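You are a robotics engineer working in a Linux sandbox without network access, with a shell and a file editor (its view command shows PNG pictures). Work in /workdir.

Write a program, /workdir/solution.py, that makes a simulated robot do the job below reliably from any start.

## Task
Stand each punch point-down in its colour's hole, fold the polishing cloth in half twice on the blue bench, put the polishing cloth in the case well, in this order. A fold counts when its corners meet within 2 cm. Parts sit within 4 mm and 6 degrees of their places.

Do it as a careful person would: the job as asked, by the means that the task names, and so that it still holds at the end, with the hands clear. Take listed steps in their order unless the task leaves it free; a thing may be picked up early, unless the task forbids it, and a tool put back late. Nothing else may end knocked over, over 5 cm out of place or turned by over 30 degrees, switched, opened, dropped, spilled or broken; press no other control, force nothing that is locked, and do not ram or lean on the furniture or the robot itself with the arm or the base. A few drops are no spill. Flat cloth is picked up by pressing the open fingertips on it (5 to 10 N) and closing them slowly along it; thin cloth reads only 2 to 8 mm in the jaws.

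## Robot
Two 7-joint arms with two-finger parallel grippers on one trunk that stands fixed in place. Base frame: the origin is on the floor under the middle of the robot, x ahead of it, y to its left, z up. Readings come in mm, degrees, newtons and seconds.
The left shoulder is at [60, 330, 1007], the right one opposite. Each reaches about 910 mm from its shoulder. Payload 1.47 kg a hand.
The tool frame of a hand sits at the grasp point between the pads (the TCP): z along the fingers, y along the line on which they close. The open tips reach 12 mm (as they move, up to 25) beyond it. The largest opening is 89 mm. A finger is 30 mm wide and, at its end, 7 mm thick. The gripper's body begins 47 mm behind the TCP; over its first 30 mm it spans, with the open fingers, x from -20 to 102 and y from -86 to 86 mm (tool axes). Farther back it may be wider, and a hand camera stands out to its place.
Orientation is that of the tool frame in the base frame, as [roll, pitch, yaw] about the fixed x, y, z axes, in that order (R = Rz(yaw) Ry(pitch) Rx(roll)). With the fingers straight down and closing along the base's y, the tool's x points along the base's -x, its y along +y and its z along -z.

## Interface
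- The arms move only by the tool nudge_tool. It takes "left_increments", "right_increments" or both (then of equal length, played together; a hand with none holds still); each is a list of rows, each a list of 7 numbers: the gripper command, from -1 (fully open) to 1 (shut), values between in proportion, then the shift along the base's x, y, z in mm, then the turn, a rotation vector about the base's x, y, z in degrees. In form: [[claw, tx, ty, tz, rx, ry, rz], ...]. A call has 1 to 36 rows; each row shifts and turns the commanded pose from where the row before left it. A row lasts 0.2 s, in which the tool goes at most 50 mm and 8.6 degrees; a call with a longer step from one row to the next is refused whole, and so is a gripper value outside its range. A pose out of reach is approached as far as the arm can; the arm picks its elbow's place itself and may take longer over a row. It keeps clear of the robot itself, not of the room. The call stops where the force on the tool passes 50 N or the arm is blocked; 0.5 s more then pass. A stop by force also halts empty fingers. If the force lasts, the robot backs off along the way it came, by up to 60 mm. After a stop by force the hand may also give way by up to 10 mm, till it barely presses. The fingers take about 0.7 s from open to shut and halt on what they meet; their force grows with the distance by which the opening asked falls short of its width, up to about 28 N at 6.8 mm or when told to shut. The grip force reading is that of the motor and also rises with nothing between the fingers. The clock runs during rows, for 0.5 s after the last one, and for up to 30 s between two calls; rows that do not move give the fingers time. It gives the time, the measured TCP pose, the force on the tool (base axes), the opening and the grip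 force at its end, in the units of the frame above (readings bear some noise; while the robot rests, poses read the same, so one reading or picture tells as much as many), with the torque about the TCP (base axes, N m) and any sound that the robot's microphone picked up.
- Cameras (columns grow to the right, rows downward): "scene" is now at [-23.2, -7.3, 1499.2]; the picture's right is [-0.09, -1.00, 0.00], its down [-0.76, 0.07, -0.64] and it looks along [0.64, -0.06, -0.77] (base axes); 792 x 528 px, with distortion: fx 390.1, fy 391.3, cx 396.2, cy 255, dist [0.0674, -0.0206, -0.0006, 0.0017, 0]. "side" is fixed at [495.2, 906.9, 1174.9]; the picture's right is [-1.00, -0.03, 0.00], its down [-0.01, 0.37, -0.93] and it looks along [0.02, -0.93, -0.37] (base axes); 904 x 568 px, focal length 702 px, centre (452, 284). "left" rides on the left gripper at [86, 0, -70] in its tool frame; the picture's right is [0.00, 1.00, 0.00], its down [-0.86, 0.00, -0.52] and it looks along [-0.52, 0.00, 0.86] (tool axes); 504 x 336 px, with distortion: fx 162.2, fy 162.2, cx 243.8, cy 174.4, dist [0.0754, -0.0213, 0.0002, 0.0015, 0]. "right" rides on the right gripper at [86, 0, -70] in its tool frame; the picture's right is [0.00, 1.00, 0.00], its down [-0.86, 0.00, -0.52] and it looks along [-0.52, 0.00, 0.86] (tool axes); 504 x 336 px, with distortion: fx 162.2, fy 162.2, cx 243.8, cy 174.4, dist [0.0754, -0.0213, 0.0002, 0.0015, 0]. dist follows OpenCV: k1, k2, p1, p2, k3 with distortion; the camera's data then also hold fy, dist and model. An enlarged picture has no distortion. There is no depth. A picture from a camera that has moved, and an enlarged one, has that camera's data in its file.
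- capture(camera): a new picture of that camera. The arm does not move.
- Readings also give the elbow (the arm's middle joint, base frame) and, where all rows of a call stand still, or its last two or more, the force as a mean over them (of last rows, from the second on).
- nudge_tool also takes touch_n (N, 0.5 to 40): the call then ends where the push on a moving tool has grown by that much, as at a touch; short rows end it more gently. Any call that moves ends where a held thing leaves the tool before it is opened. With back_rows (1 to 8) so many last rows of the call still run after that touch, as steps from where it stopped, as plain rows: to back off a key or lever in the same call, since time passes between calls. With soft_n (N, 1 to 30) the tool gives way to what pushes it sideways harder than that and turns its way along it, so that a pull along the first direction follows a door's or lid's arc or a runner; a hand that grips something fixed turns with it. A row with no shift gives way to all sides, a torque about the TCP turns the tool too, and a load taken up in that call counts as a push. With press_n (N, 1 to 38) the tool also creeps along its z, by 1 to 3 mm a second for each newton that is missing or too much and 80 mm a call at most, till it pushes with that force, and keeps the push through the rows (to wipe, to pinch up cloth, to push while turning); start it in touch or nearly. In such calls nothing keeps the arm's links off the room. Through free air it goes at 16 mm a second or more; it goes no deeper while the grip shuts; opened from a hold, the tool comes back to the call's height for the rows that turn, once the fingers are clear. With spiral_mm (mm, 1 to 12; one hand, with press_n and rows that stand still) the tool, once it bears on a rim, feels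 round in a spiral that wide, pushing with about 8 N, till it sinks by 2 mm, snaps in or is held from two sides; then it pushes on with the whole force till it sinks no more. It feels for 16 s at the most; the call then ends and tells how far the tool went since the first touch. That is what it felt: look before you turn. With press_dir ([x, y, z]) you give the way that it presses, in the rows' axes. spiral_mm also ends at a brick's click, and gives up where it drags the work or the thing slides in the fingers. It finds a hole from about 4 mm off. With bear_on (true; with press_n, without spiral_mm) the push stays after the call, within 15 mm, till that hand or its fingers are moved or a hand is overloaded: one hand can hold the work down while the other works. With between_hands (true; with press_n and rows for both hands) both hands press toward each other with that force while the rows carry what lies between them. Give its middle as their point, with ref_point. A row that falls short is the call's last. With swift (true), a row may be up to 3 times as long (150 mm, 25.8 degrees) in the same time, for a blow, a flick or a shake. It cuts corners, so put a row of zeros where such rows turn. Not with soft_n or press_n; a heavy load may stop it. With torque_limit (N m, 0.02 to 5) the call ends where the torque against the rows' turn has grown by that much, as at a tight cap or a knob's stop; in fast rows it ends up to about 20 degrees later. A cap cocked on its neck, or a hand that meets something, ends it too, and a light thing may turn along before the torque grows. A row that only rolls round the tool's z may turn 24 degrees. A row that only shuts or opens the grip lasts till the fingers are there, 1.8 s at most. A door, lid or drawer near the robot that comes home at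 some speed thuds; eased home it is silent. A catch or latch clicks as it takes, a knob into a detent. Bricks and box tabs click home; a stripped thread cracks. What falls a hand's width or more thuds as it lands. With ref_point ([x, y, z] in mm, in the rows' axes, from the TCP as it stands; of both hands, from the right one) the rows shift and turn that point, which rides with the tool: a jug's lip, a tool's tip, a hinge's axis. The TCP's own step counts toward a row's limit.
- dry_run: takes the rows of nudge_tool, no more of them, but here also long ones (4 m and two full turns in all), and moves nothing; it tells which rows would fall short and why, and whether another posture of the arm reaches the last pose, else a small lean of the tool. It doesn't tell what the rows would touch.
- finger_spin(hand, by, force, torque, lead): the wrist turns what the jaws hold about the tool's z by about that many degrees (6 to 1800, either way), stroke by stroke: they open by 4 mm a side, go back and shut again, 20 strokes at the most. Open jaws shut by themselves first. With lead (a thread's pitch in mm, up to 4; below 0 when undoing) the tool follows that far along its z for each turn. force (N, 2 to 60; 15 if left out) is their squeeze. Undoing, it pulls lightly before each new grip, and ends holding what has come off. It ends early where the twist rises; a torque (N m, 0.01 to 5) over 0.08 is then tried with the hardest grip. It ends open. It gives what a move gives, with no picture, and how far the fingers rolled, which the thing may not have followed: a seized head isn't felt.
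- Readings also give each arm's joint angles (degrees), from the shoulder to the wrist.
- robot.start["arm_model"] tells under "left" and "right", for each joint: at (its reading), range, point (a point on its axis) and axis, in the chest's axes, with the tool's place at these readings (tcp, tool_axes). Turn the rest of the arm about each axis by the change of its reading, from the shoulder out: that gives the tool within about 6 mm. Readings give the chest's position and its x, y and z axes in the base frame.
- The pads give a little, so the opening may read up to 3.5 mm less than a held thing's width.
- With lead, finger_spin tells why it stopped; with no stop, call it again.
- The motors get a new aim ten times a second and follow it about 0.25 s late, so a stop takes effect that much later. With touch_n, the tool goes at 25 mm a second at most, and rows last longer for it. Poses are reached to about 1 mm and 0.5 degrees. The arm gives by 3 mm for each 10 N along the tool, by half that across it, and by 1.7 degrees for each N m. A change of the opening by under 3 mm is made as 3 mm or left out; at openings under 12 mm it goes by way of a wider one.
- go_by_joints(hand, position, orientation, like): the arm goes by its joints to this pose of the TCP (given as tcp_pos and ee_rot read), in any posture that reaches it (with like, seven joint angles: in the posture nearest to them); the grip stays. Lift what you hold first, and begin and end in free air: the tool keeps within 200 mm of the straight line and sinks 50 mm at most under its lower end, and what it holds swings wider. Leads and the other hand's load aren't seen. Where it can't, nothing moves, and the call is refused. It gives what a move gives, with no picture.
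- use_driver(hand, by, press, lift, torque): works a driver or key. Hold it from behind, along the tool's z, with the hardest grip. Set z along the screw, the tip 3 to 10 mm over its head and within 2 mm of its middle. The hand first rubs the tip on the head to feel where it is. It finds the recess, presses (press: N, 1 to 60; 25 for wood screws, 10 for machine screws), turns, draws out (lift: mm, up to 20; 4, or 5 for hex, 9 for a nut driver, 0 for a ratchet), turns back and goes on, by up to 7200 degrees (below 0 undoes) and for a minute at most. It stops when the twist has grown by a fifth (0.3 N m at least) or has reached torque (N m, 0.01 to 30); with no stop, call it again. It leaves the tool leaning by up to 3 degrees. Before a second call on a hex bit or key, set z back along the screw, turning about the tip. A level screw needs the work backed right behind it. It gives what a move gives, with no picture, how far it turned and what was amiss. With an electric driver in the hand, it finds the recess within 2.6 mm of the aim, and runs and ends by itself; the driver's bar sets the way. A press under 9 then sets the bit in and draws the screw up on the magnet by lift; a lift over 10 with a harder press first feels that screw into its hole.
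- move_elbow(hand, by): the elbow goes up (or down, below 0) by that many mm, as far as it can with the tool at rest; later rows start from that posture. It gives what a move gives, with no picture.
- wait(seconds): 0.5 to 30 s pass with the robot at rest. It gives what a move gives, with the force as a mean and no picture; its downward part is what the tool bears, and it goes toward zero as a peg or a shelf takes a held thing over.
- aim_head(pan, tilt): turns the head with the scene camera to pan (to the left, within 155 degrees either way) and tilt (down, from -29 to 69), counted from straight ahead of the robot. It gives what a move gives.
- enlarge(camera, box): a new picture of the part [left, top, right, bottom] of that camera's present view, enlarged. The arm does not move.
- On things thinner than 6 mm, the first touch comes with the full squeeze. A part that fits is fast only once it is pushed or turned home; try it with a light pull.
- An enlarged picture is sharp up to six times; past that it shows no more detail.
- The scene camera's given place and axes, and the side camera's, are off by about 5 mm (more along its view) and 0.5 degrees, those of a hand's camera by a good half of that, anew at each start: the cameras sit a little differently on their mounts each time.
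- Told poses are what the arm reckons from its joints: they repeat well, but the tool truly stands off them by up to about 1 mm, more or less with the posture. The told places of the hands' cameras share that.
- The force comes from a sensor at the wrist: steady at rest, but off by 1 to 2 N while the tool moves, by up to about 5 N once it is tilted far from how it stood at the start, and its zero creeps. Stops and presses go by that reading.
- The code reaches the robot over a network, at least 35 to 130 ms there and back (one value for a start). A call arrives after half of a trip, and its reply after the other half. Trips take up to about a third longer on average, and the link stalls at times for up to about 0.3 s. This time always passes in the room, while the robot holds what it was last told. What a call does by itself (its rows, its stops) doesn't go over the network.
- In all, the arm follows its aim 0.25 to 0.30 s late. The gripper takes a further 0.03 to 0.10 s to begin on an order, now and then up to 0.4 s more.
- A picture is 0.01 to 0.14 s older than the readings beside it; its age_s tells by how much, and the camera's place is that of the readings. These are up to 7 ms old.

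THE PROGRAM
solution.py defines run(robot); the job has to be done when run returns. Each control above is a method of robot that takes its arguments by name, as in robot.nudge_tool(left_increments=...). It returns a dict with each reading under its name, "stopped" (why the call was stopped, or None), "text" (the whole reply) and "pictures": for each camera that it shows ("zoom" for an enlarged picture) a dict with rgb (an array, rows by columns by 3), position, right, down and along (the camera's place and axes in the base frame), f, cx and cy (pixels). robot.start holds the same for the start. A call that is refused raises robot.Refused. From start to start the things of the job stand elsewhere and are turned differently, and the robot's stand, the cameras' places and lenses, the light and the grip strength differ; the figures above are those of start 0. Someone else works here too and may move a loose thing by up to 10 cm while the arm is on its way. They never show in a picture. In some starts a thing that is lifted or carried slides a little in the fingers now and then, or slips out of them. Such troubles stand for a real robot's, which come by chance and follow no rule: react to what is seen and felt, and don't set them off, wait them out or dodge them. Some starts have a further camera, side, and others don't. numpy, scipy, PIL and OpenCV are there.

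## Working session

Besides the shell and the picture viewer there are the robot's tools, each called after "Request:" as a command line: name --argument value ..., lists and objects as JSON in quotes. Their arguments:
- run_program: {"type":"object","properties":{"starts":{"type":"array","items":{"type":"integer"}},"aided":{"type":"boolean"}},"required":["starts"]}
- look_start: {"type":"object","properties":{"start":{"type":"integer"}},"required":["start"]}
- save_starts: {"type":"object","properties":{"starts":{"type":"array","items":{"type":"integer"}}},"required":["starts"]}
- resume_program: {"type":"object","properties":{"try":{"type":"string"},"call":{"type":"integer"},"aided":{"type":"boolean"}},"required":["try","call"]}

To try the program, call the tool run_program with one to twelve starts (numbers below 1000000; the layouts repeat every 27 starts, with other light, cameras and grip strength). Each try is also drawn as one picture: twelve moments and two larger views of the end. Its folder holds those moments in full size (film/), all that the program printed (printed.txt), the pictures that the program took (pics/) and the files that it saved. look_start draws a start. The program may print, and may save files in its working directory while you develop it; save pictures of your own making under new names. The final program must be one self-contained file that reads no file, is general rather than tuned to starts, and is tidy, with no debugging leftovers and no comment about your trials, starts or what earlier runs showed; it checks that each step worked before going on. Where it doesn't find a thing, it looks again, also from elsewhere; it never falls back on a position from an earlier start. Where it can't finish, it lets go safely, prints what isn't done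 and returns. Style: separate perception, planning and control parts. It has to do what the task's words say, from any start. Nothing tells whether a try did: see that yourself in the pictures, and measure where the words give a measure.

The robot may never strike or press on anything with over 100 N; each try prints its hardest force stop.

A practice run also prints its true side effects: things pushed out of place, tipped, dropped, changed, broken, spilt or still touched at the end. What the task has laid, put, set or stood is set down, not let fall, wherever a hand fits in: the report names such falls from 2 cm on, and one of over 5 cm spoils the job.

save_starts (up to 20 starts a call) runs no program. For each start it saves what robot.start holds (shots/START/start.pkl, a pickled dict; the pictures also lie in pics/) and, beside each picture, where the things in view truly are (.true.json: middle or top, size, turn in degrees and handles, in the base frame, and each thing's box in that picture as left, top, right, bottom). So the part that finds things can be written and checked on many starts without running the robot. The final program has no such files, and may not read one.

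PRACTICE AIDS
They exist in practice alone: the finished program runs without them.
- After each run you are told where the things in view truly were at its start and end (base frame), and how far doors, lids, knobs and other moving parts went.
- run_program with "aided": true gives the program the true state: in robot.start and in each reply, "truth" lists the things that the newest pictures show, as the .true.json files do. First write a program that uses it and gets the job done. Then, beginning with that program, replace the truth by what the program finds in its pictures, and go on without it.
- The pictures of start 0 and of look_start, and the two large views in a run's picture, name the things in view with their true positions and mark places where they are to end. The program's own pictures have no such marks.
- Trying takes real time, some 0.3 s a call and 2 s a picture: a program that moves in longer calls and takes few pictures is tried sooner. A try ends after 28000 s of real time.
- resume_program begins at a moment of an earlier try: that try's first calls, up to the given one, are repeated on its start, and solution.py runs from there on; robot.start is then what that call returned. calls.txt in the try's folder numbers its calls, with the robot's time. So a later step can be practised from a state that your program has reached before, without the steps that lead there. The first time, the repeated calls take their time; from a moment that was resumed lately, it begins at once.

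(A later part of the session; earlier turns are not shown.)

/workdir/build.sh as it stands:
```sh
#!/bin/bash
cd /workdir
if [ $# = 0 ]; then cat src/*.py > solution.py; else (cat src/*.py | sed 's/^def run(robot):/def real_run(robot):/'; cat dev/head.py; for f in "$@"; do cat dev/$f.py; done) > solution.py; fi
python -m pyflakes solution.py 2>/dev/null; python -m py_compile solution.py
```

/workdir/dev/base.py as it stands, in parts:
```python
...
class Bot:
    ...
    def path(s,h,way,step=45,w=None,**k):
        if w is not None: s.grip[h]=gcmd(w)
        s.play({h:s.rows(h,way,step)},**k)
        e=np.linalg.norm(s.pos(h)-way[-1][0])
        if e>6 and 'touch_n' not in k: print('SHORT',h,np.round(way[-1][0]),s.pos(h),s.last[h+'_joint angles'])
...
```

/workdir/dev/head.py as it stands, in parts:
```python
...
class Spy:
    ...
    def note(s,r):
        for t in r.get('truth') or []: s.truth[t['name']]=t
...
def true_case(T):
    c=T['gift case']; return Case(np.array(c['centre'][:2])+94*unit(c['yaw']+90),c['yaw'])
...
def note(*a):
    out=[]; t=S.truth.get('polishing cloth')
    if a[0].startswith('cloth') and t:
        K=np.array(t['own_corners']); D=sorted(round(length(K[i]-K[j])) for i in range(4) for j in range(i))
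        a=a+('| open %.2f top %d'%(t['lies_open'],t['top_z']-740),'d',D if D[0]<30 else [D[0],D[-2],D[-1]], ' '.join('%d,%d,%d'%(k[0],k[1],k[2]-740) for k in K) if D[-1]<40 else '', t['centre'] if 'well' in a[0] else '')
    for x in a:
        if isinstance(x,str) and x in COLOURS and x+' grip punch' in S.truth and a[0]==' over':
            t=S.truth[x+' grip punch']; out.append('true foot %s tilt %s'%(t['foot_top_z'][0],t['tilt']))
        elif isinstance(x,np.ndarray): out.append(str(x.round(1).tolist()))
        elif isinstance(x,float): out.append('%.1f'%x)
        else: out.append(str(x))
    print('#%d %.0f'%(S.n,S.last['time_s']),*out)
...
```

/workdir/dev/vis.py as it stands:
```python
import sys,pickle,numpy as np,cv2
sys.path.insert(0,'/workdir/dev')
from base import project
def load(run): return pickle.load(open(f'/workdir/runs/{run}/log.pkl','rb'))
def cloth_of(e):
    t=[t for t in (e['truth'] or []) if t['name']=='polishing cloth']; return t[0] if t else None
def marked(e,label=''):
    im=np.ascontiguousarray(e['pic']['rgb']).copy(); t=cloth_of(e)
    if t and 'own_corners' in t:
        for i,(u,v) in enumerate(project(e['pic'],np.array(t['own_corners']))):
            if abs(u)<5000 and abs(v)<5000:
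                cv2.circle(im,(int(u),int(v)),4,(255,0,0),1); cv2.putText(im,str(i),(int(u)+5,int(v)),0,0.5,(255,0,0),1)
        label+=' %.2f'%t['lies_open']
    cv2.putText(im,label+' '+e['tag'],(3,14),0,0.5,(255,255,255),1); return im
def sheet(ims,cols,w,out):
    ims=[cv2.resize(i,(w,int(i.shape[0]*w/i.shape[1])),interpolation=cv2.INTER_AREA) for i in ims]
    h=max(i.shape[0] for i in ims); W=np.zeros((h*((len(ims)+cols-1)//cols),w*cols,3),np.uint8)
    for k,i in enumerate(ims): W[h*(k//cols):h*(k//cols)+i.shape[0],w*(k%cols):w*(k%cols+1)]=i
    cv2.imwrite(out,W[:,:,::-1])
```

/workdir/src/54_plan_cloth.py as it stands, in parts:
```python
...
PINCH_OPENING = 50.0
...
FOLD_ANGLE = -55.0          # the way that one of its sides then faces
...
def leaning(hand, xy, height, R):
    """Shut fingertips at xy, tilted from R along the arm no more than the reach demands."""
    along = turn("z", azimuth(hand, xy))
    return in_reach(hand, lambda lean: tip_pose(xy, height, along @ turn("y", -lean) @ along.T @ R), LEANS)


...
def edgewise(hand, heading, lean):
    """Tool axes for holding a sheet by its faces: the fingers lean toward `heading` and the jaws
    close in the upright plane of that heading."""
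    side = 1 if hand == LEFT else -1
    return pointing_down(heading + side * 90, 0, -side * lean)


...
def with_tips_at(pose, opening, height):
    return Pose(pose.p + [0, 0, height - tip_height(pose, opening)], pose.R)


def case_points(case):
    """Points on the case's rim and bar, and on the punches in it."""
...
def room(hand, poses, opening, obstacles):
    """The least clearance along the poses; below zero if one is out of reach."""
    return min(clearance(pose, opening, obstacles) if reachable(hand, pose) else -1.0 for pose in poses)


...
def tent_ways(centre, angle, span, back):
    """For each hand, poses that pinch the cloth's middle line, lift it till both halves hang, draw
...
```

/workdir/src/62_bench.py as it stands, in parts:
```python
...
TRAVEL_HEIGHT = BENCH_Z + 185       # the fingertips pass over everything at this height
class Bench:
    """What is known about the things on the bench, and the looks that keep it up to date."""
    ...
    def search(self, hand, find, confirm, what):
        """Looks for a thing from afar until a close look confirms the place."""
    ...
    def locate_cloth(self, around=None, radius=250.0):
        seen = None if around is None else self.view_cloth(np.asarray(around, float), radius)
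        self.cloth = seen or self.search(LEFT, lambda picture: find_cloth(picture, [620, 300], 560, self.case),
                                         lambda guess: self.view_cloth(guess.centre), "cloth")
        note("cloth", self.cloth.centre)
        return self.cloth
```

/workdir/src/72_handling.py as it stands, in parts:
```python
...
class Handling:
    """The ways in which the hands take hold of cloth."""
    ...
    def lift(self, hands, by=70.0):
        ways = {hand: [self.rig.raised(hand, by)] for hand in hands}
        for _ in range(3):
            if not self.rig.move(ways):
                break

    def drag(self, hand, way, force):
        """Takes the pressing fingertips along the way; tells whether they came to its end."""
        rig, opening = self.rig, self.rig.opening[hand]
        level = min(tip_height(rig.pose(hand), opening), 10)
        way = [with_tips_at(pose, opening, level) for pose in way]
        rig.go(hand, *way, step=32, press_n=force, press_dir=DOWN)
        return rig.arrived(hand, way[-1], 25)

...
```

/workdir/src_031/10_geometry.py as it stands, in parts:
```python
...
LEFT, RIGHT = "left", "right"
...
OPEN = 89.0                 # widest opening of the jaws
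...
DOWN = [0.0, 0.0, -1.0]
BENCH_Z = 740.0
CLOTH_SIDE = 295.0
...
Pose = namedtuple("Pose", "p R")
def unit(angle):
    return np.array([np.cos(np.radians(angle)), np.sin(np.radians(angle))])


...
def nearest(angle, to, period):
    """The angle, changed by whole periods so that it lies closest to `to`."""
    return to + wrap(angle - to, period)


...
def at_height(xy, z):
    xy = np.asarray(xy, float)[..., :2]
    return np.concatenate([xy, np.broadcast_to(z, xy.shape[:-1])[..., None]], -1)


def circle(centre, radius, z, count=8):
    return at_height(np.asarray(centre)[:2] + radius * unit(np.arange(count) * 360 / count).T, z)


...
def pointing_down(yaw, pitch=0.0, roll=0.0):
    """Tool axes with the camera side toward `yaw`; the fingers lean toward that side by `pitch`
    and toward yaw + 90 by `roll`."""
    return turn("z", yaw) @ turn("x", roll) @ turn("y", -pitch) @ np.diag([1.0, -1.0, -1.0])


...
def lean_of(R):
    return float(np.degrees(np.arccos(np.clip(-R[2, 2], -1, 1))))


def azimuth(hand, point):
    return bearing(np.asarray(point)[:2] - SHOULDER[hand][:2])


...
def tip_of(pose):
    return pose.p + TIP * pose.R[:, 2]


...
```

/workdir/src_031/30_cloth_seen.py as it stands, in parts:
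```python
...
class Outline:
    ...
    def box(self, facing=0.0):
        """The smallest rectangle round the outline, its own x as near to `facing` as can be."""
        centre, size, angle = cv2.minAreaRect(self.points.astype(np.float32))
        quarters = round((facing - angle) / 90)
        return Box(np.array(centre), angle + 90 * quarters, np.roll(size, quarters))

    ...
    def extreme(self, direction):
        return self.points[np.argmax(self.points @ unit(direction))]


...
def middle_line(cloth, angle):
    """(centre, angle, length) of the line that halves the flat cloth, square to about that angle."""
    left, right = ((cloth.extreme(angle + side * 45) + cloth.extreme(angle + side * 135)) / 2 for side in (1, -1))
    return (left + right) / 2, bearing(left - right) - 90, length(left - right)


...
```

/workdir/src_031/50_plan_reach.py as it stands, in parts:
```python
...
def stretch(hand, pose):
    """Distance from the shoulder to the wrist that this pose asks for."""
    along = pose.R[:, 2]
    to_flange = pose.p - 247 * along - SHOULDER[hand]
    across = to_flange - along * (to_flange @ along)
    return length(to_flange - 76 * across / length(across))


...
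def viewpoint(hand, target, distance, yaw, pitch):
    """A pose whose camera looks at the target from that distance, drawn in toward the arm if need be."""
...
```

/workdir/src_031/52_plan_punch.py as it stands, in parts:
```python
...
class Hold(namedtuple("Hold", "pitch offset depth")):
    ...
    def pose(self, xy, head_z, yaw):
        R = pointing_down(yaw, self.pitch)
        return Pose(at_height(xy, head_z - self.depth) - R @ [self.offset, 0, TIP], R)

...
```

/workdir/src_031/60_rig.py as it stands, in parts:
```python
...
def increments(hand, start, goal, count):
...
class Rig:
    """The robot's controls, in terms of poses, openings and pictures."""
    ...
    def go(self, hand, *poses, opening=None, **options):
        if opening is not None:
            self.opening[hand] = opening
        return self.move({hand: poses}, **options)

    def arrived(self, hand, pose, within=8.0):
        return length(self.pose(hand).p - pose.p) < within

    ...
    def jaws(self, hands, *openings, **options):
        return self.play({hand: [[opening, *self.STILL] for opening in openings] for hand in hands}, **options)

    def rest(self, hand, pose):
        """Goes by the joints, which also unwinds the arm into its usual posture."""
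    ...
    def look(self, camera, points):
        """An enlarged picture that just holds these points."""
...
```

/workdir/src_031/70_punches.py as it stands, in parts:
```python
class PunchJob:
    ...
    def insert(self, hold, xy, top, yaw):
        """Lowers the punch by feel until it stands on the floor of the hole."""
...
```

View /workdir/v/a.png

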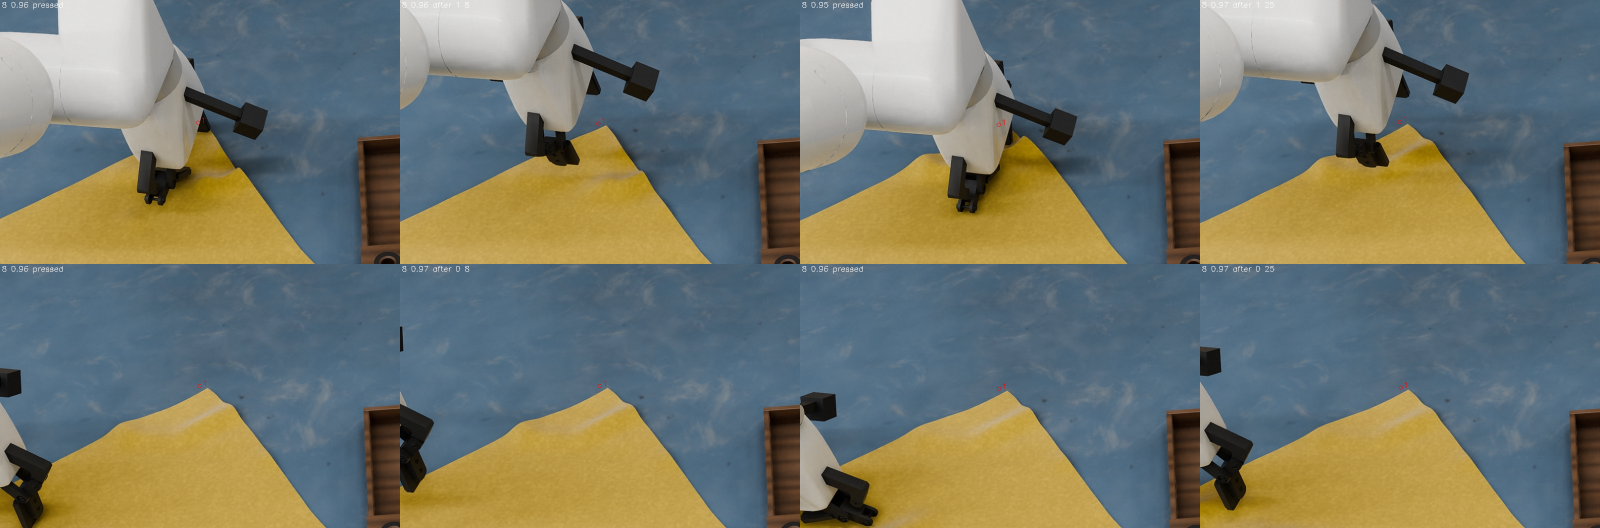

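```bash
cd /workdir; cat src/70_punches.py src/52_plan_punch.py; cat dev/p2.py; ls src
```

```text
class PunchJob:
    """Moves the punches from the rack into their holes, longest first, with the right hand."""

    APPROACH_OPENING = 30.0

    def __init__(self, rig, bench):
        self.rig, self.bench = rig, bench

    def do(self):
        self.bench.locate_rack()
        for colour in sorted(COLOURS, key=PUNCH_LENGTH.get, reverse=True):
            for _ in range(5):
                if self.transfer(colour):
                    self.bench.placed.append(colour)
                    break
                self.bench.locate_rack()
            else:
                raise Failed(f"the {colour} punch does not stand in its hole")

    def holding(self):
        return 7 < self.rig.width(RIGHT) < 16

    def transfer(self, colour):
        bench = self.bench
        if colour not in bench.rack.punches:
            return False
        hold = plan_hold(colour, bench.rack, bench.case, bench.placed)
        if hold is None:
            raise Failed(f"the {colour} punch or its hole is out of reach")
        note(colour, hold)
        return self.pick(colour, hold) and self.place(colour, hold)

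    def see_punch(self, colour, xy, reach):
        points = np.r_[circle(xy, 16 + reach, head_height(colour)), circle(xy, 16 + reach, HOLE_TOP)]
        return find_punch(self.rig.look(RIGHT, points), colour, xy, reach)

    def pick(self, colour, hold):
        rig, rack, top = self.rig, self.bench.rack, head_height(colour)
        yaw = yaw_at_rack(hold, colour, rack)[1]
        self.bench.travel(RIGHT, hold.pose(rack.punches[colour], top + hold.depth + 15, yaw),
                          opening=self.APPROACH_OPENING)
        xy = self.see_punch(colour, rack.punches[colour], 7)
        note(" hover", None if xy is None else xy - rack.punches[colour])
        if xy is None:
            return False
        grasp = hold.pose(xy, top, yaw)
        rig.go(RIGHT, hold.pose(xy, top + hold.depth + 5, yaw), grasp, touch_n=8)
        if not rig.arrived(RIGHT, grasp, 3):
            return False
        rig.jaws([RIGHT], 0)
        if not self.holding():
            rig.jaws([RIGHT], FINGER_ROOM)
            return False
        rig.go(RIGHT, hold.pose(xy, CARRY_HEIGHT + PUNCH_LENGTH[colour], yaw), step=25)
        return self.holding()

    def place(self, colour, hold):
        rig, bench, top = self.rig, self.bench, head_height(colour)
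        carried = CARRY_HEIGHT + PUNCH_LENGTH[colour]
        for _ in range(4):
            case = bench.case
            yaw = yaw_at_case(hold, colour, case, bench.placed)[1]
            standing = [xy for c, xy in bench.rack.punches.items() if c != colour and c not in bench.placed]
            standing += [case.hole(c) for c in bench.placed]
            route = carry_route(hold.axis(rig.pose(RIGHT)), case.hole(colour),
                                [bench.rack[:2], (case.middle, case.angle)], standing)
            yaws = [yaw_of(rig.pose(RIGHT).R)] * (len(route) > 2) + [yaw] * len(route)
            rig.go(RIGHT, *[hold.pose(xy, carried, y) for xy, y in zip(route, yaws)], step=35)
            if not self.holding():
                return False
            hole = find_hole(rig.look(RIGHT, circle(route[-1], 32, HOLE_TOP)), colour, route[-1], 9)
            note(" over", len(route), None if hole is None else hole - route[-1], colour)
            if hole is None:
                rig.go(RIGHT, rig.raised(RIGHT, 20))
                bench.locate_case(RIGHT)
            elif self.insert(hold, hole, top, yaw):
                rig.jaws([RIGHT], FINGER_ROOM)
                rig.go(RIGHT, hold.pose(hole, top + hold.depth + 25, yaw), step=30)
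                bench.case = Case(case.middle + hole - route[-1], case.angle)
                seen = self.see_punch(colour, hole, 5)
                note(" done", None if seen is None else seen - hole, colour)
                return seen is not None
            else:
                rig.go(RIGHT, hold.pose(hole, carried, yaw), step=25)
        return False

    def insert(self, hold, xy, top, yaw):
        """Lowers the punch by feel until it stands on the floor of the hole."""
        rig = self.rig
        seated = hold.pose(xy, top, yaw)
        rig.go(RIGHT, hold.pose(xy, top + HOLE_TOP - HOLE_FLOOR + 10, yaw))
        free, aim = rig.force(RIGHT), seated.p - [0, 0, 3]
        for attempt in range(5):
            before = rig.pose(RIGHT).p[2]
            touched = rig.go(RIGHT, Pose(aim, seated.R), touch_n=7)
            above, push = rig.pose(RIGHT).p[2] - seated.p[2], rig.force(RIGHT) - free
            note(" insert", round(above, 1), push)
            stuck = before - rig.pose(RIGHT).p[2] < 2
            if not self.holding():
                return False
            if not touched or above < 4 or (stuck and above < 22):
                return True
            if stuck:
                rig.go(RIGHT, rig.raised(RIGHT, 2))
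                rig.jaws([RIGHT], 0, 0, press_n=8, press_dir=DOWN, spiral_mm=4 + 2 * attempt)
                note(" spiral", rig.state["text"][:300])
                aim[:2] = rig.pose(RIGHT).p[:2]
            else:
                aim[:2] += np.clip(0.3 * push[:2], -1.5, 1.5)
        return False


FINGER_ROOM = 19.0          # opening with which the fingers pass along a punch
CARRY_HEIGHT = HOLE_TOP + 16


class Hold(namedtuple("Hold", "pitch offset depth")):
    """How a punch sits between the pads: it leaves their end `offset` from the middle, `depth`
    below its head, and hangs upright while the fingers lean by `pitch`."""

    def pose(self, xy, head_z, yaw):
        R = pointing_down(yaw, self.pitch)
        return Pose(at_height(xy, head_z - self.depth) - R @ [self.offset, 0, TIP], R)

    def axis(self, pose):
        return (pose.p + pose.R @ [self.offset, 0, TIP])[:2]


def best_yaw(hold, colour, xy, obstacles, yaws):
    """(clearance, yaw) for working at a hole with this hold; no yaw if it is out of reach."""
    raised = CARRY_HEIGHT + PUNCH_LENGTH[colour]
    choices = [(min(clearance(hold.pose(xy, head_height(colour), yaw), FINGER_ROOM, obstacles), 7.0)
                - 0.004 * abs(wrap(yaw - azimuth(RIGHT, xy))), yaw)
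               for yaw in yaws if reachable(RIGHT, hold.pose(xy, raised, yaw))]
    return max(choices, default=(-np.inf, None))


def yaw_at_rack(hold, colour, rack):
    """The jaws close across the rack's row, or nearly so."""
    others = {c: xy for c, xy in rack.punches.items() if c != colour}
    along = nearest(rack.angle, azimuth(RIGHT, rack.punches[colour]), 180)
    return best_yaw(hold, colour, rack.punches[colour], punch_points(others), along + np.arange(-20, 21, 10))


def yaw_at_case(hold, colour, case, placed):
    hole = case.hole(colour)
    return best_yaw(hold, colour, hole, punch_points({c: case.hole(c) for c in placed}),
                    case.angle + np.arange(0, 360, 7.5))


def plan_hold(colour, rack, case, placed):
    """The deepest and most upright hold that reaches both holes and clears the other punches."""
    best_value, best = -np.inf, None
    for pitch in range(0, 56, 5):
        for offset, depth in product((0, -6, -11), (34, 28, 23, 19, 16)):
            hold = Hold(pitch, offset, depth)
            merit = 0.12 * depth + 0.06 * offset - 0.03 * pitch
            if merit + 5 <= best_value or offset + depth * np.sin(np.radians(pitch)) > 16:
                continue
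            room = min(yaw_at_rack(hold, colour, rack)[0], yaw_at_case(hold, colour, case, placed)[0], 5)
            if room + merit > best_value:
                best_value, best = room + merit, hold
    return best


def carry_route(start, goal, rows, standing):
    """Waypoints that take a hanging punch round the standing ones. `rows` holds (middle, angle) of
    the rack's and the case's row of holes."""
    nodes = [start, goal]
    for end, (middle, angle) in zip((start, goal), rows):
        nodes += [end + side * 45 * unit(angle + 90) for side in (-1, 1)]
        nodes += [middle + along * unit(angle) + across * unit(angle + 90)
                  for along, across in product((-170, 170), (-45, 45))]
    farthest = max(length(end - SHOULDER[RIGHT][:2]) for end in (start, goal)) + 20
    nodes = np.array([node for node in nodes if length(node - SHOULDER[RIGHT][:2]) < farthest])
    cost = np.zeros((len(nodes),) * 2)
    for i, k in combinations(range(len(nodes)), 2):
        line = np.linspace(nodes[i], nodes[k], 80)
        gap = min((np.linalg.norm(line - xy, axis=1).min() for xy in standing), default=np.inf)
        cost[i, k] = length(nodes[i] - nodes[k]) + 20 + 200 * max(0, 29 - gap)
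    previous = dijkstra(cost, directed=False, indices=1, return_predecessors=True)[1]
    route = [previous[0]]
    while route[-1] != 1:
        route.append(previous[route[-1]])
    return nodes[route]
def trial(S):
    rig=Rig(S); bench=Bench(rig)
    rig.rest(LEFT,PARK[LEFT]); bench.locate_case(RIGHT); bench.calibrate(RIGHT)
    try: PunchJob(rig,bench).do()
    except Failed as e: print('FAILED',e)
    rig.rest(RIGHT,PARK[RIGHT]); rig.capture('scene')
10_geometry.py
20_camera.py
25_case_seen.py
30_cloth_seen.py
50_plan_reach.py
52_plan_punch.py
54_plan_cloth.py
60_rig.py
62_bench.py
70_punches.py
72_handling.py
74_cloth.py
```

```bash
cd /workdir; cat > dev/ed.py <<'E'
import re
class F:
    def __init__(s,n):
        import glob; s.p=glob.glob(f'/workdir/src/{n}*.py')[0]; s.t=open(s.p).read()
    def __enter__(s): return s
    def __exit__(s,*a):
        if a[0] is None: open(s.p,'w').write(s.t)
    def sub(s,a,b):
        assert a in s.t,(s.p,a); s.t=s.t.replace(a,b)
    def get(s,name):
        m=re.search(r'^def %s\(.*?(?=^def |^class |^[A-Z#]|\Z)'%name,s.t,re.S|re.M) or re.search(r'^    def %s\(.*?(?=^    def |^\S|\Z)'%name,s.t,re.S|re.M)
        return m.group(0)
    def put(s,name,new):
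        old=s.get(name); tail=old[len(old.rstrip('\n')):]; s.t=s.t.replace(old,new.strip('\n')+tail if new else '')
    def after(s,name,new):
        old=s.get(name); gap='\n\n' if old.startswith(' ') else '\n\n\n'; body=old.rstrip('\n'); s.t=s.t.replace(old,body+gap+new.strip('\n')+old[len(body):])
E
python - <<'E'
import sys; sys.path.insert(0,'/workdir/dev')
from ed import F
with F('62') as f:
    f.put('travel','''
    def travel(self, hand, goal, opening=None):
        """Up to the travel height, across, and down to the goal; tells whether the hand got there."""
        def aloft(pose, extra=0.0):
            return Pose(pose.p + [0, 0, max(0.0, TRAVEL_HEIGHT + extra - tip_of(pose)[2])], pose.R)

        rig = self.rig
        for attempt in range(3):
            if attempt == 2:
                rig.go(hand, aloft(rig.pose(hand), 50))
                rig.rest(hand, aloft(goal, 50))
            start = rig.pose(hand)
            stopped = rig.go(hand, *[aloft(pose) for pose in (start, goal) if tip_of(pose)[2] < TRAVEL_HEIGHT - 1],
                             goal, opening=opening)
            if rig.arrived(hand, goal) or (stopped and "force" in stopped):
                break
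            note("travel short", hand, rig.pose(hand).p - goal.p, rig.state["text"][:200] if not stopped else stopped[:70])
        return rig.arrived(hand, goal)
''')
    f.put('look_down','''
    def look_down(self, xy, radius):
        """A picture of the bench round xy from the left hand, taken from straight above."""
        self.travel(LEFT, viewpoint(LEFT, at_height(np.asarray(xy) - [115, 0], BENCH_Z), 450, 0, 15), OPEN)
        return self.rig.look(LEFT, circle(xy, radius, BENCH_Z))
''')
with F('54') as f:
    f.put('plan_tent','''
def plan_tent(centre, angle, span, obstacles, margin):
    """The tent ways that ask the least lean of the right hand and leave it room, or None."""
    choices = [tent_ways(centre, angle, span, back) for back in (80, 60, 40, 20, 0, 100)]
    choices = [ways for ways in choices if all(room(hand, way, PINCH_OPENING, obstacles) > margin
                                               for hand, way in ways.items())]
    return min(choices, key=lambda ways: round(max(lean_of(pose.R) for pose in ways[RIGHT]) / 5), default=None)
''')
    f.sub("plan_tent(centre - [0, 8], FOLD_ANGLE, CLOTH_SIDE, obstacles)","plan_tent(centre, FOLD_ANGLE, CLOTH_SIDE, obstacles, 22)")
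    f.after('plan_hang','''
def iron_way(tip, outward):
    """Poses that bring the shut fingertips down on a corner from within, and wipe out over its tip."""
    R = pointing_down(nearest(outward + 90, azimuth(LEFT, tip), 180))
    return [with_tips_at(leaning(LEFT, tip + along * unit(outward), 0, R), 0, height)
            for along, height in ((-24, 50), (-24, 20), (-10, 5), (0, 5))]
''')
    f.put('page_turn','''
def page_turn(strip, grip):
    """Poses that carry the strip's near end, held at `grip`, over onto its far end."""
    to_far_end = (strip.centre - grip) @ unit(strip.angle) + strip.size[0] / 2
    span = 2 * to_far_end - CLOTH_SIDE - PAGE_RUN_ON
    stations = [(0.02, 40, 38), (0.16, 100, 15), (0.41, 125, 0), (0.7, 100, -8), (0.93, 50, -10), (1.0, 14, -10)]
    return [leaning(LEFT, grip + share * span * unit(strip.angle), height, edgewise(LEFT, strip.angle, lean))
            for share, height, lean in stations]
''')
    f.sub("EDGE_LANE =","PAGE_RUN_ON = 16.0          # an end that is let go upright falls forward by that much\nEDGE_LANE =")
with F('72') as f:
    f.after('dab','''
    def iron(self, way):
        """Wipes a corner flat."""
        rig = self.rig
        rig.go(LEFT, *way[:3], opening=0, step=20)
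        rig.jaws([LEFT], 0, 0, 0, press_n=6, press_dir=DOWN)
        self.drag(LEFT, way[3:], 6)
        self.lift([LEFT], 45)
''')
with F('74') as f:
    f.sub('''        centre, angle, span = middle_line(bench.cloth, bench.cloth.box(FOLD_ANGLE).angle)
        ways = plan_tent(centre, angle, span, case_points(bench.case))
''','''        self.iron()
        centre, angle, span = middle_line(bench.cloth, bench.cloth.box(FOLD_ANGLE).angle)
        ways = plan_tent(centre, angle, span, case_points(bench.case), 6)
''')
    f.after('hang','''
    def iron(self):
        """Wipes the corners of the flat cloth, since one that curls would be folded over."""
        bench, cloth = self.bench, self.bench.cloth
        outwards = cloth.box(FOLD_ANGLE).angle + np.array([225, 135, 45, -45])
        ways = [iron_way(cloth.extreme(outward), outward) for outward in outwards]
        for way in ways:
            if room(LEFT, way, 0, case_points(bench.case)) > 10 and bench.travel(LEFT, way[0], 0):
                self.hands.iron(way)
        bench.locate_cloth(cloth.centre)
''')
with F('30') as f:
    pass
E
cat >> dev/head.py <<'E'
E
sed -i "s/' '.join('%d,%d,%d'%(k\[0\],k\[1\],k\[2\]-740) for k in K) if D\[-1\]<40 else ''/' '.join('%d,%d,%d'%(k[0],k[1],k[2]-740) for k in K) if D[-1]<60 else [int(k[2]-740) for k in K] if t['lies_open']>.9 or D[0]<30 else ''/" dev/head.py; grep -n "travel(" src/*.py | grep -v "def "; ./build.sh f3
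```

```text
src/62_bench.py:45:            self.travel(hand, viewpoint(hand, target, 450, azimuth(hand, target), 30), opening=OPEN)
src/62_bench.py:59:        self.travel(hand, viewpoint(hand, at_height(case.middle, HOLE_TOP), 270,
src/62_bench.py:87:        self.travel(RIGHT, viewpoint(RIGHT, target, 290, nearest(angle, azimuth(RIGHT, middle), 180) + 90, 0),
src/62_bench.py:100:        self.travel(LEFT, viewpoint(LEFT, at_height(np.asarray(xy) - [115, 0], BENCH_Z), 450, 0, 15), OPEN)
src/70_punches.py:42:        self.bench.travel(RIGHT, hold.pose(rack.punches[colour], top + hold.depth + 15, yaw),
src/74_cloth.py:58:            if room(LEFT, way, 0, case_points(bench.case)) > 10 and bench.travel(LEFT, way[0], 0):
src/74_cloth.py:73:            bench.travel(hand, with_tips_at(way[0], PINCH_OPENING, 70), opening=PINCH_OPENING)
src/74_cloth.py:77:        bench.travel(RIGHT, PARK[RIGHT])
src/74_cloth.py:116:            bench.travel(LEFT, PARK[LEFT])
src/74_cloth.py:118:        bench.travel(hand, approach[0][1])
src/74_cloth.py:126:        bench.travel(hand, viewpoint(hand, at_height(bench.case.well, HOLE_FLOOR), 380, azimuth(hand, bench.case.well), 25), opening=OPEN)
```

Request:
run_program --starts '[0,8,11]' --aided true

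```text
start 0: the program ran to its end; ended at 266 s after 137 calls; force stops 0; side effects: none; picture: runs/046_start0/film.png
truly, at the start (base frame, mm): gift case middle [584.0, 55.0, 771.0], turned -21.0 degrees; white grip punch middle [702.0, -238.0, 802.0], turned -95.0 degrees; yellow grip punch middle [579.0, -226.0, 804.0], turned -95.0 degrees; orange grip punch middle [764.0, -243.0, 806.0], turned -95.0 degrees; red grip punch middle [641.0, -232.0, 808.0], turned -95.0 degrees; pink grip punch middle [795.0, -246.0, 810.0], turned -95.0 degrees; purple grip punch middle [548.0, -223.0, 812.0], turned -95.0 degrees; blue grip punch middle [672.0, -235.0, 814.0], turned -95.0 degrees; green grip punch middle [734.0, -241.0, 816.0], turned -95.0 degrees; black grip punch middle [610.0, -229.0, 818.0], turned -95.0 degrees; polishing cloth middle [578.0, 357.0, 756.0], its own corners [[617.0, 404.0, 741.0], [651.0, 302.0, 760.0], [620.0, 237.0, 741.0], [488.0, 411.0, 741.0]], 36% lying open; blue bench top [755.0, 150.0, 740.0], turned -90.0 degrees; case well top [577.0, 37.0, 746.0], turned -21.0 degrees
truly, at the end (base frame, mm): gift case middle [584.0, 55.0, 771.0], turned -21.0 degrees; white grip punch middle [702.0, -238.0, 802.0], turned -95.0 degrees; yellow grip punch middle [579.0, -226.0, 804.0], turned -95.0 degrees; orange grip punch middle [764.0, -243.0, 806.0], turned -95.0 degrees; red grip punch middle [641.0, -232.0, 808.0], turned -95.0 degrees; pink grip punch middle [795.0, -246.0, 810.0], turned -95.0 degrees; purple grip punch middle [548.0, -223.0, 812.0], turned -95.0 degrees; blue grip punch middle [672.0, -235.0, 814.0], turned -95.0 degrees; green grip punch middle [734.0, -241.0, 816.0], turned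 -95.0 degrees; black grip punch middle [610.0, -229.0, 818.0], turned -95.0 degrees; polishing cloth middle [581.0, 37.0, 750.0], its own corners [[622.0, -47.0, 752.0], [619.0, -57.0, 749.0], [628.0, -45.0, 748.0], [623.0, -53.0, 747.0]], 27% lying open; blue bench top [755.0, 150.0, 740.0], turned -90.0 degrees; case well top [577.0, 37.0, 746.0], turned -21.0 degrees; tempering block middle [672.0, -235.0, 771.0], turned -5.0 degrees
#32 58 flat? 0.661 [361.0, 88.4, 285.9, 287.6]
#38 70 cloth [425.7, 520.5] | open 0.69 top 14 d [107, 293, 423]  
#38 70 corner [580.1, 509.9] 173.1 11.6
#45 88 cloth [551.7, 451.6] | open 0.98 top 9 d [287, 397, 421] [1, 1, 1, 1] 
#45 88 flat? 0.948 [282.7, 285.6, 283.5, 286.5]
#62 120 cloth [552.4, 454.4] | open 0.99 top 6 d [291, 404, 424] [1, 1, 1, 1] 
#62 120 tent [554.7, 454.2] -57.2 [43.0, 40.0, 40.0, 50.0, 48.0, 32.0, 25.0, 23.0]
#64 128 travel short right [-15.7, -146.1, 133.5] time_s: 128.1
left_tcp_pos: [661.8, 524.1, 833.4]
left_ee_rot: [-180.0, -0.4, 32.7]
left_contact_force: [-0.5, -0.2, 0.4]
left_moment: [0.04, -0.08, 0.0]
left_gripper_width: 50.0
left_finger_force: 0.
#65 130 travel short right [-16.7, -145.4, 133.8] time_s: 129.8
left_tcp_pos: [661.8, 524.1, 833.4]
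left_ee_rot: [-180.0, -0.4, 32.7]
left_contact_force: [-0.3, -0.3, 0.5]
left_moment: [0.05, -0.04, 0.0]
left_gripper_width: 50.0
left_finger_force: 0.
#68 132 travel short right [-16.9, -145.6, 152.2] time_s: 132.2
left_tcp_pos: [661.8, 524.2, 833.4]
left_ee_rot: [-180.0, -0.4, 32.7]
left_contact_force: [-0.3, -0.3, 0.3]
left_moment: [0.05, -0.04, 0.01]
left_gripper_width: 50.0
left_finger_force: 0
#73 146  hold (2.4, 27.8) (2.4, 21.6)
#80 165 cloth [575.5, 414.3] | open 0.52 top 17 d [7, 9, 288, 294, 295, 301] [1, 3, 2, 1] 
#80 165 folded? [3.0, 6.2] 0.979
#86 175 cloth [500.7, 597.9] | open 0.52 top 18 d [8, 10, 291, 298, 299, 306] [1, 3, 2, 1] 
#96 191 cloth [502.7, 596.2] | open 0.52 top 13 d [8, 8, 290, 297, 297, 304] [1, 3, 2, 1] 
#102 199 cloth [459.7, 598.5] | open 0.52 top 12 d [7, 7, 291, 297, 297, 303] [-4, -5, 2, 1] 
#104 206  hold (2.8, 27.6)
#110 218 cloth [543.3, 598.0] | open 0.27 top 28 d [5, 6, 6, 10, 12, 16] 610,666,6 621,667,1 605,666,2 611,664,1 
#116 226 cloth [544.6, 598.7] | open 0.28 top 15 d [5, 6, 6, 9, 12, 15] 613,666,6 624,667,2 609,666,2 615,665,1 
#116 226 folded? [3.4, 9.5] 0.969
#116 226 lay left [518.5, 0.0, 0.9, 25.2, 73.1]
#122 237 cloth [384.6, 600.1] | open 0.27 top 16 d [5, 5, 6, 10, 11, 14] 312,664,4 311,675,1 313,661,0 314,666,-1 
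#125 245  hold (4.4, 28.0)
#129 255 cloth over | open 0.06 top 170 d [11, 14, 17, 17, 27, 30] 470,15,170 468,4,169 483,11,167 493,0,159 
#131 258 cloth laid | open 0.25 top 38 d [13, 14, 16, 18, 22, 30] 606,-41,38 610,-52,33 620,-42,31 623,-50,15 
#136 266 cloth well [577.4, 38.2] | open 0.27 top 24 d [6, 7, 8, 9, 11, 15] 622,-47,12 619,-57,9 628,-45,8 623,-53,7 [581.0, 37.0, 750.0]
sim 266.4 real 747 calls 136

start 8: the program ran to its end; ended at 313 s after 161 calls; force stops 0; side effects: none; picture: runs/046_start8/film.png
truly, at the start (base frame, mm): gift case middle [686.0, -80.0, 771.0], turned 92.0 degrees; white grip punch middle [738.0, -380.0, 802.0], turned -80.0 degrees; yellow grip punch middle [615.0, -401.0, 804.0], turned -80.0 degrees; orange grip punch middle [799.0, -369.0, 806.0], turned -80.0 degrees; red grip punch middle [677.0, -390.0, 808.0], turned -80.0 degrees; pink grip punch middle [829.0, -364.0, 810.0], turned -80.0 degrees; purple grip punch middle [585.0, -406.0, 812.0], turned -80.0 degrees; blue grip punch middle [707.0, -385.0, 814.0], turned -80.0 degrees; green grip punch middle [768.0, -374.0, 816.0], turned -80.0 degrees; black grip punch middle [646.0, -395.0, 818.0], turned -80.0 degrees; polishing cloth middle [677.0, 242.0, 758.0], its own corners [[698.0, 310.0, 741.0], [770.0, 245.0, 741.0], [744.0, 148.0, 744.0], [597.0, 285.0, 741.0]], 35% lying open; blue bench top [855.0, 50.0, 740.0], turned -90.0 degrees; case well top [705.0, -79.0, 746.0], turned 92.0 degrees; tempering block middle [707.0, -385.0, 771.0], turned 10.0 degrees
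truly, at the end (base frame, mm): gift case middle [686.0, -80.0, 771.0], turned 92.0 degrees; white grip punch middle [738.0, -380.0, 802.0], turned -80.0 degrees; yellow grip punch middle [615.0, -401.0, 804.0], turned -80.0 degrees; orange grip punch middle [799.0, -369.0, 806.0], turned -80.0 degrees; red grip punch middle [677.0, -390.0, 808.0], turned -80.0 degrees; pink grip punch middle [829.0, -364.0, 810.0], turned -80.0 degrees; purple grip punch middle [585.0, -406.0, 812.0], turned -80.0 degrees; blue grip punch middle [707.0, -385.0, 814.0], turned -80.0 degrees; green grip punch middle [768.0, -374.0, 816.0], turned -80.0 degrees; black grip punch middle [646.0, -395.0, 818.0], turned -80.0 degrees; polishing cloth middle [713.0, -33.0, 759.0], its own corners [[779.0, -154.0, 752.0], [780.0, -166.0, 747.0], [735.0, -15.0, 747.0], [766.0, 12.0, 747.0]], 37% lying open; blue bench top [855.0, 50.0, 740.0], turned -90.0 degrees; case well top [705.0, -79.0, 746.0], turned 92.0 degrees; tempering block middle [707.0, -385.0, 771.0], turned 10.0 degrees
.1 3.8
#46 92 cloth [651.5, 309.3] | open 0.98 top 9 d [289, 396, 423] [6, 1, 1, 1] 
#46 92 flat? 0.954 [285.8, 283.3, 286.0, 289.2]
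#63 125 cloth [652.0, 312.3] | open 0.99 top 6 d [290, 403, 423] [6, 1, 1, 1] 
#63 125 tent [654.2, 312.7] -57.8 [18.0, 18.0, 21.0, 22.0, 21.0, 14.0, 11.0, 11.0]
#69 142  hold (2.3, 24.7) (2.3, 24.6)
#74 155 travel short right [279.0, 696.2, -212.2] time_s: 155.0
left_tcp_pos: [805.6, 261.7, 846.4]
left_ee_rot: [179.7, -25.0, 32.6]
left_contact_force: [-0.5, -0.1, 0.3]
left_moment: [0.0, -0.03, 0.02]
left_gripper_width: 49.7
left_finger_force: 0.
#75 156 travel short right [278.9, 696.1, -212.6] time_s: 155.9
left_tcp_pos: [805.6, 261.7, 846.4]
left_ee_rot: [179.7, -25.0, 32.6]
left_contact_force: [-0.2, -0.1, 0.1]
left_moment: [0.02, -0.01, 0.03]
left_gripper_width: 49.7
left_finger_force: 0
#80 163 cloth [684.0, 257.1] | open 0.52 top 17 d [9, 10, 285, 292, 292, 300] [1, 3, 2, 1] 
#80 163 folded? [3.4, 8.0] 0.975
#86 174 cloth [604.9, 599.5] | open 0.52 top 18 d [9, 10, 290, 298, 298, 306] [1, 3, 2, 1] 
#96 190 cloth [604.9, 598.9] | open 0.52 top 16 d [9, 10, 288, 296, 296, 304] [1, 3, 2, 1] 
#103 200 cloth [564.3, 598.6] | open 0.51 top 15 d [9, 16, 281, 288, 294, 302] [-15, -10, 2, 1] 
#106 208  hold (3.9, 24.5)
#112 221 cloth [639.2, 597.2] | open 0.28 top 23 d [8, 9, 14, 18, 19, 26] 700,666,10 716,669,1 690,671,2 698,667,2 
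#118 228 cloth [636.7, 593.1] | open 0.28 top 18 d [9, 9, 13, 18, 20, 27] 701,663,9 717,661,1 690,664,2 697,659,2 
#118 228 folded? [3.5, 15.9] 0.942
#118 228 folded? [3.5, -131.6] 0.942
#118 228 flat? 0.267 [143.7, 161.6, 139.6, 145.5]
#124 238 cloth [512.9, 374.0] | open 0.28 top 18 d [8, 9, 13, 18, 20, 27] 506,471,9 519,481,1 499,463,2 507,465,2 
#124 238 corner [617.0, 373.9] 179.9 8.0
#131 256 cloth [761.8, 292.7] | open 0.28 top 20 d [3, 16, 16, 19, 28, 31] 774,390,9 786,397,1 762,382,3 760,380,1 
#131 256 folded? [5.1, 12.7] 0.938
#131 256 lay right [92.3, 0.0, 10.8, 28.1, 132.3]
#138 269 cloth [486.4, 202.8] | open 0.28 top 20 d [3, 15, 15, 18, 27, 29] 555,136,9 554,123,1 555,150,3 554,152,1 
#145 282 cloth [487.9, 96.7] | open 0.27 top 22 d [4, 16, 18, 21, 28, 30] 420,22,8 410,22,-4 437,22,2 440,24,1 
#149 295  hold (3.2, 24.9)
#153 303 cloth over | open 0.15 top 178 d [35, 175, 175]  
#155 306 cloth laid | open 0.34 top 59 d [36, 152, 175]  
#161 313 cloth well [705.7, -79.6] | open 0.37 top 58 d [13, 41, 146, 158, 167, 179] [12, 7, 7, 7] [713.0, -33.0, 759.0]
sim 313.0 real 913 calls 161

start 11: the program ran to its end; ended at 268 s after 139 calls; force stops 0; side effects: none; picture: runs/046_start11/film.png
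truly, at the start (base frame, mm): gift case middle [682.0, -45.0, 771.0], turned -19.0 degrees; white grip punch middle [537.0, -319.0, 802.0], turned -79.0 degrees; yellow grip punch middle [415.0, -343.0, 804.0], turned -79.0 degrees; orange grip punch middle [598.0, -307.0, 806.0], turned -79.0 degrees; red grip punch middle [476.0, -331.0, 808.0], turned -79.0 degrees; pink grip punch middle [628.0, -300.0, 810.0], turned -79.0 degrees; purple grip punch middle [385.0, -350.0, 812.0], turned -79.0 degrees; blue grip punch middle [507.0, -325.0, 814.0], turned -79.0 degrees; green grip punch middle [567.0, -313.0, 816.0], turned -79.0 degrees; black grip punch middle [446.0, -337.0, 818.0], turned -79.0 degrees; polishing cloth middle [444.0, 318.0, 754.0], its own corners [[483.0, 384.0, 741.0], [532.0, 310.0, 741.0], [490.0, 206.0, 741.0], [294.0, 366.0, 741.0]], 42% lying open; blue bench top [655.0, 50.0, 740.0], turned -90.0 degrees; case well top [676.0, -63.0, 746.0], turned -19.0 degrees
truly, at the end (base frame, mm): gift case middle [682.0, -45.0, 771.0], turned -19.0 degrees; white grip punch middle [537.0, -319.0, 802.0], turned -79.0 degrees; yellow grip punch middle [415.0, -343.0, 804.0], turned -79.0 degrees; orange grip punch middle [598.0, -307.0, 806.0], turned -79.0 degrees; red grip punch middle [476.0, -331.0, 808.0], turned -79.0 degrees; pink grip punch middle [628.0, -300.0, 810.0], turned -79.0 degrees; purple grip punch middle [385.0, -350.0, 812.0], turned -79.0 degrees; blue grip punch middle [507.0, -325.0, 814.0], turned -79.0 degrees; green grip punch middle [567.0, -313.0, 816.0], turned -79.0 degrees; black grip punch middle [446.0, -337.0, 818.0], turned -79.0 degrees; polishing cloth middle [668.0, -60.0, 750.0], its own corners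 [[582.0, -107.0, 749.0], [595.0, -117.0, 752.0], [576.0, -94.0, 747.0], [576.0, -105.0, 747.0]], 28% lying open; blue bench top [655.0, 50.0, 740.0], turned -90.0 degrees; case well top [676.0, -63.0, 746.0], turned -19.0 degrees; tempering block middle [507.0, -325.0, 771.0], turned 11.0 degrees
#12 24 mount left [-0.7, 1.4, 5.3, 0.1, -0.3, 0.1]
#19 31 cloth [425.8, 309.0] | open 0.42 top 50 d [89, 244, 253]  
#19 31 flat? 0.405 [201.5, 217.3, 156.9, 128.9]
#25 41 cloth [331.0, 496.6] | open 0.46 top 39 d [91, 244, 284]  
#25 41 corner [444.7, 476.8] 186.4 2.8
#32 58 cloth [449.9, 411.3] | open 0.64 top 17 d [159, 294, 417]  
#32 58 flat? 0.601 [287.3, 156.9, 255.7, 289.6]
#38 70 cloth [320.6, 491.4] | open 0.63 top 17 d [160, 293, 413]  
#38 70 corner [454.6, 499.4] 181.2 4.4
#45 88 cloth [450.4, 412.7] | open 0.98 top 7 d [288, 398, 419] [1, 1, 1, 1] 
#45 88 flat? 0.949 [284.6, 284.7, 285.1, 286.8]
#67 127 cloth [450.2, 413.1] | open 1.00 top 4 d [291, 410, 421] [1, 1, 1, 1] 
#67 127 tent [453.5, 413.3] -54.2 [13.0, 14.0, 17.0, 17.0, 15.0, 4.0, 0.0, 0.0]
#75 150  hold (2.8, 15.4) (2.4, 16.9)
#82 167 cloth [503.0, 338.4] | open 0.52 top 19 d [6, 6, 295, 297, 298, 299] [1, 1, 1, 2] 
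#82 167 folded? [5.3, 6.2] 0.963
#88 177 cloth [402.6, 599.7] | open 0.51 top 19 d [6, 7, 295, 297, 297, 299] [1, 1, 1, 2] 
#98 194 cloth [403.7, 598.3] | open 0.51 top 17 d [5, 5, 295, 295, 297, 297] [1, 1, 1, 2] 
#104 202 cloth [357.1, 599.2] | open 0.51 top 18 d [5, 8, 291, 293, 294, 296] [2, 1, -12, -7] 
#106 209  hold (4.0, 21.5)
#112 220 cloth [430.4, 597.9] | open 0.28 top 14 d [2, 5, 5, 6, 7, 8] 499,669,2 500,667,1 495,668,6 503,670,4 
#118 228 cloth [430.7, 597.5] | open 0.28 top 14 d [2, 5, 5, 6, 7, 8] 499,669,2 500,667,1 495,668,6 503,670,4 
#118 228 folded? [5.0, 5.0] 0.975
#118 228 lay left [341.3, 180.0, 6.5, 28.4, 310.5]
#125 240 cloth [284.7, 598.6] | open 0.28 top 13 d [2, 4, 5, 6, 8, 8] 211,668,-2 213,669,-3 212,664,3 210,671,1 
#128 248  hold (5.2, 22.4)
#132 258 cloth over | open 0.09 top 171 d [10, 11, 23, 29, 31, 38] 727,-150,171 732,-158,168 710,-127,165 709,-138,162 
#134 261 cloth laid | open 0.24 top 47 d [9, 11, 12, 17, 17, 23] 602,-110,39 603,-117,30 591,-98,36 591,-107,37 
#139 268 cloth well [676.4, -63.3] | open 0.28 top 27 d [7, 11, 14, 17, 23, 30] 582,-107,9 595,-117,12 576,-94,7 576,-105,7 [668.0, -60.0, 750.0]
sim 268.3 real 793 calls 139
```

```bash
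cd /workdir; python - <<'E'
import sys; sys.path.insert(0,'dev')
from vis import *
ims=[]
for r in ('046_start0','046_start11','046_start8'):
    L=load(r); k=[i for i,e in enumerate(L) if e['tag']=='peek'][0]; ims+=[marked(e,r[9:]) for e in L[k-1:] if e['pic'].get('dist') is None]
sheet(ims,5,390,'v/a.png')
E
cat > dev/r5.py <<'E'
def trial(S):
    rig=Rig(S); b=Bench(rig); H=Handling(rig); rig.look('scene',circle([600,300],400,740)); b.case=true_case(S.truth)
    ways=plan_tent(np.array([554.7,454.2]),-57.2,291,case_points(b.case),6)
    goal=with_tips_at(ways[RIGHT][0],50,70); up=Pose(goal.p+[0,0,115],goal.R)
    print(stretch(RIGHT,goal),stretch(RIGHT,up),rig.pose(RIGHT).p,S.last['right_joint angles'],S.last['right_elbow'],S.last['left_elbow'])
    for g in (up,goal):
        rows=[[0,*map(float,r)] for r in increments(RIGHT,rig.pose(RIGHT),g,6)]
        print(S.dry_run(right_increments=rows)['text'][:600])
    rig.go(RIGHT,up); print(S.last['text'][-700:])
E
./build.sh ch r5
```

```text
(no output)
```

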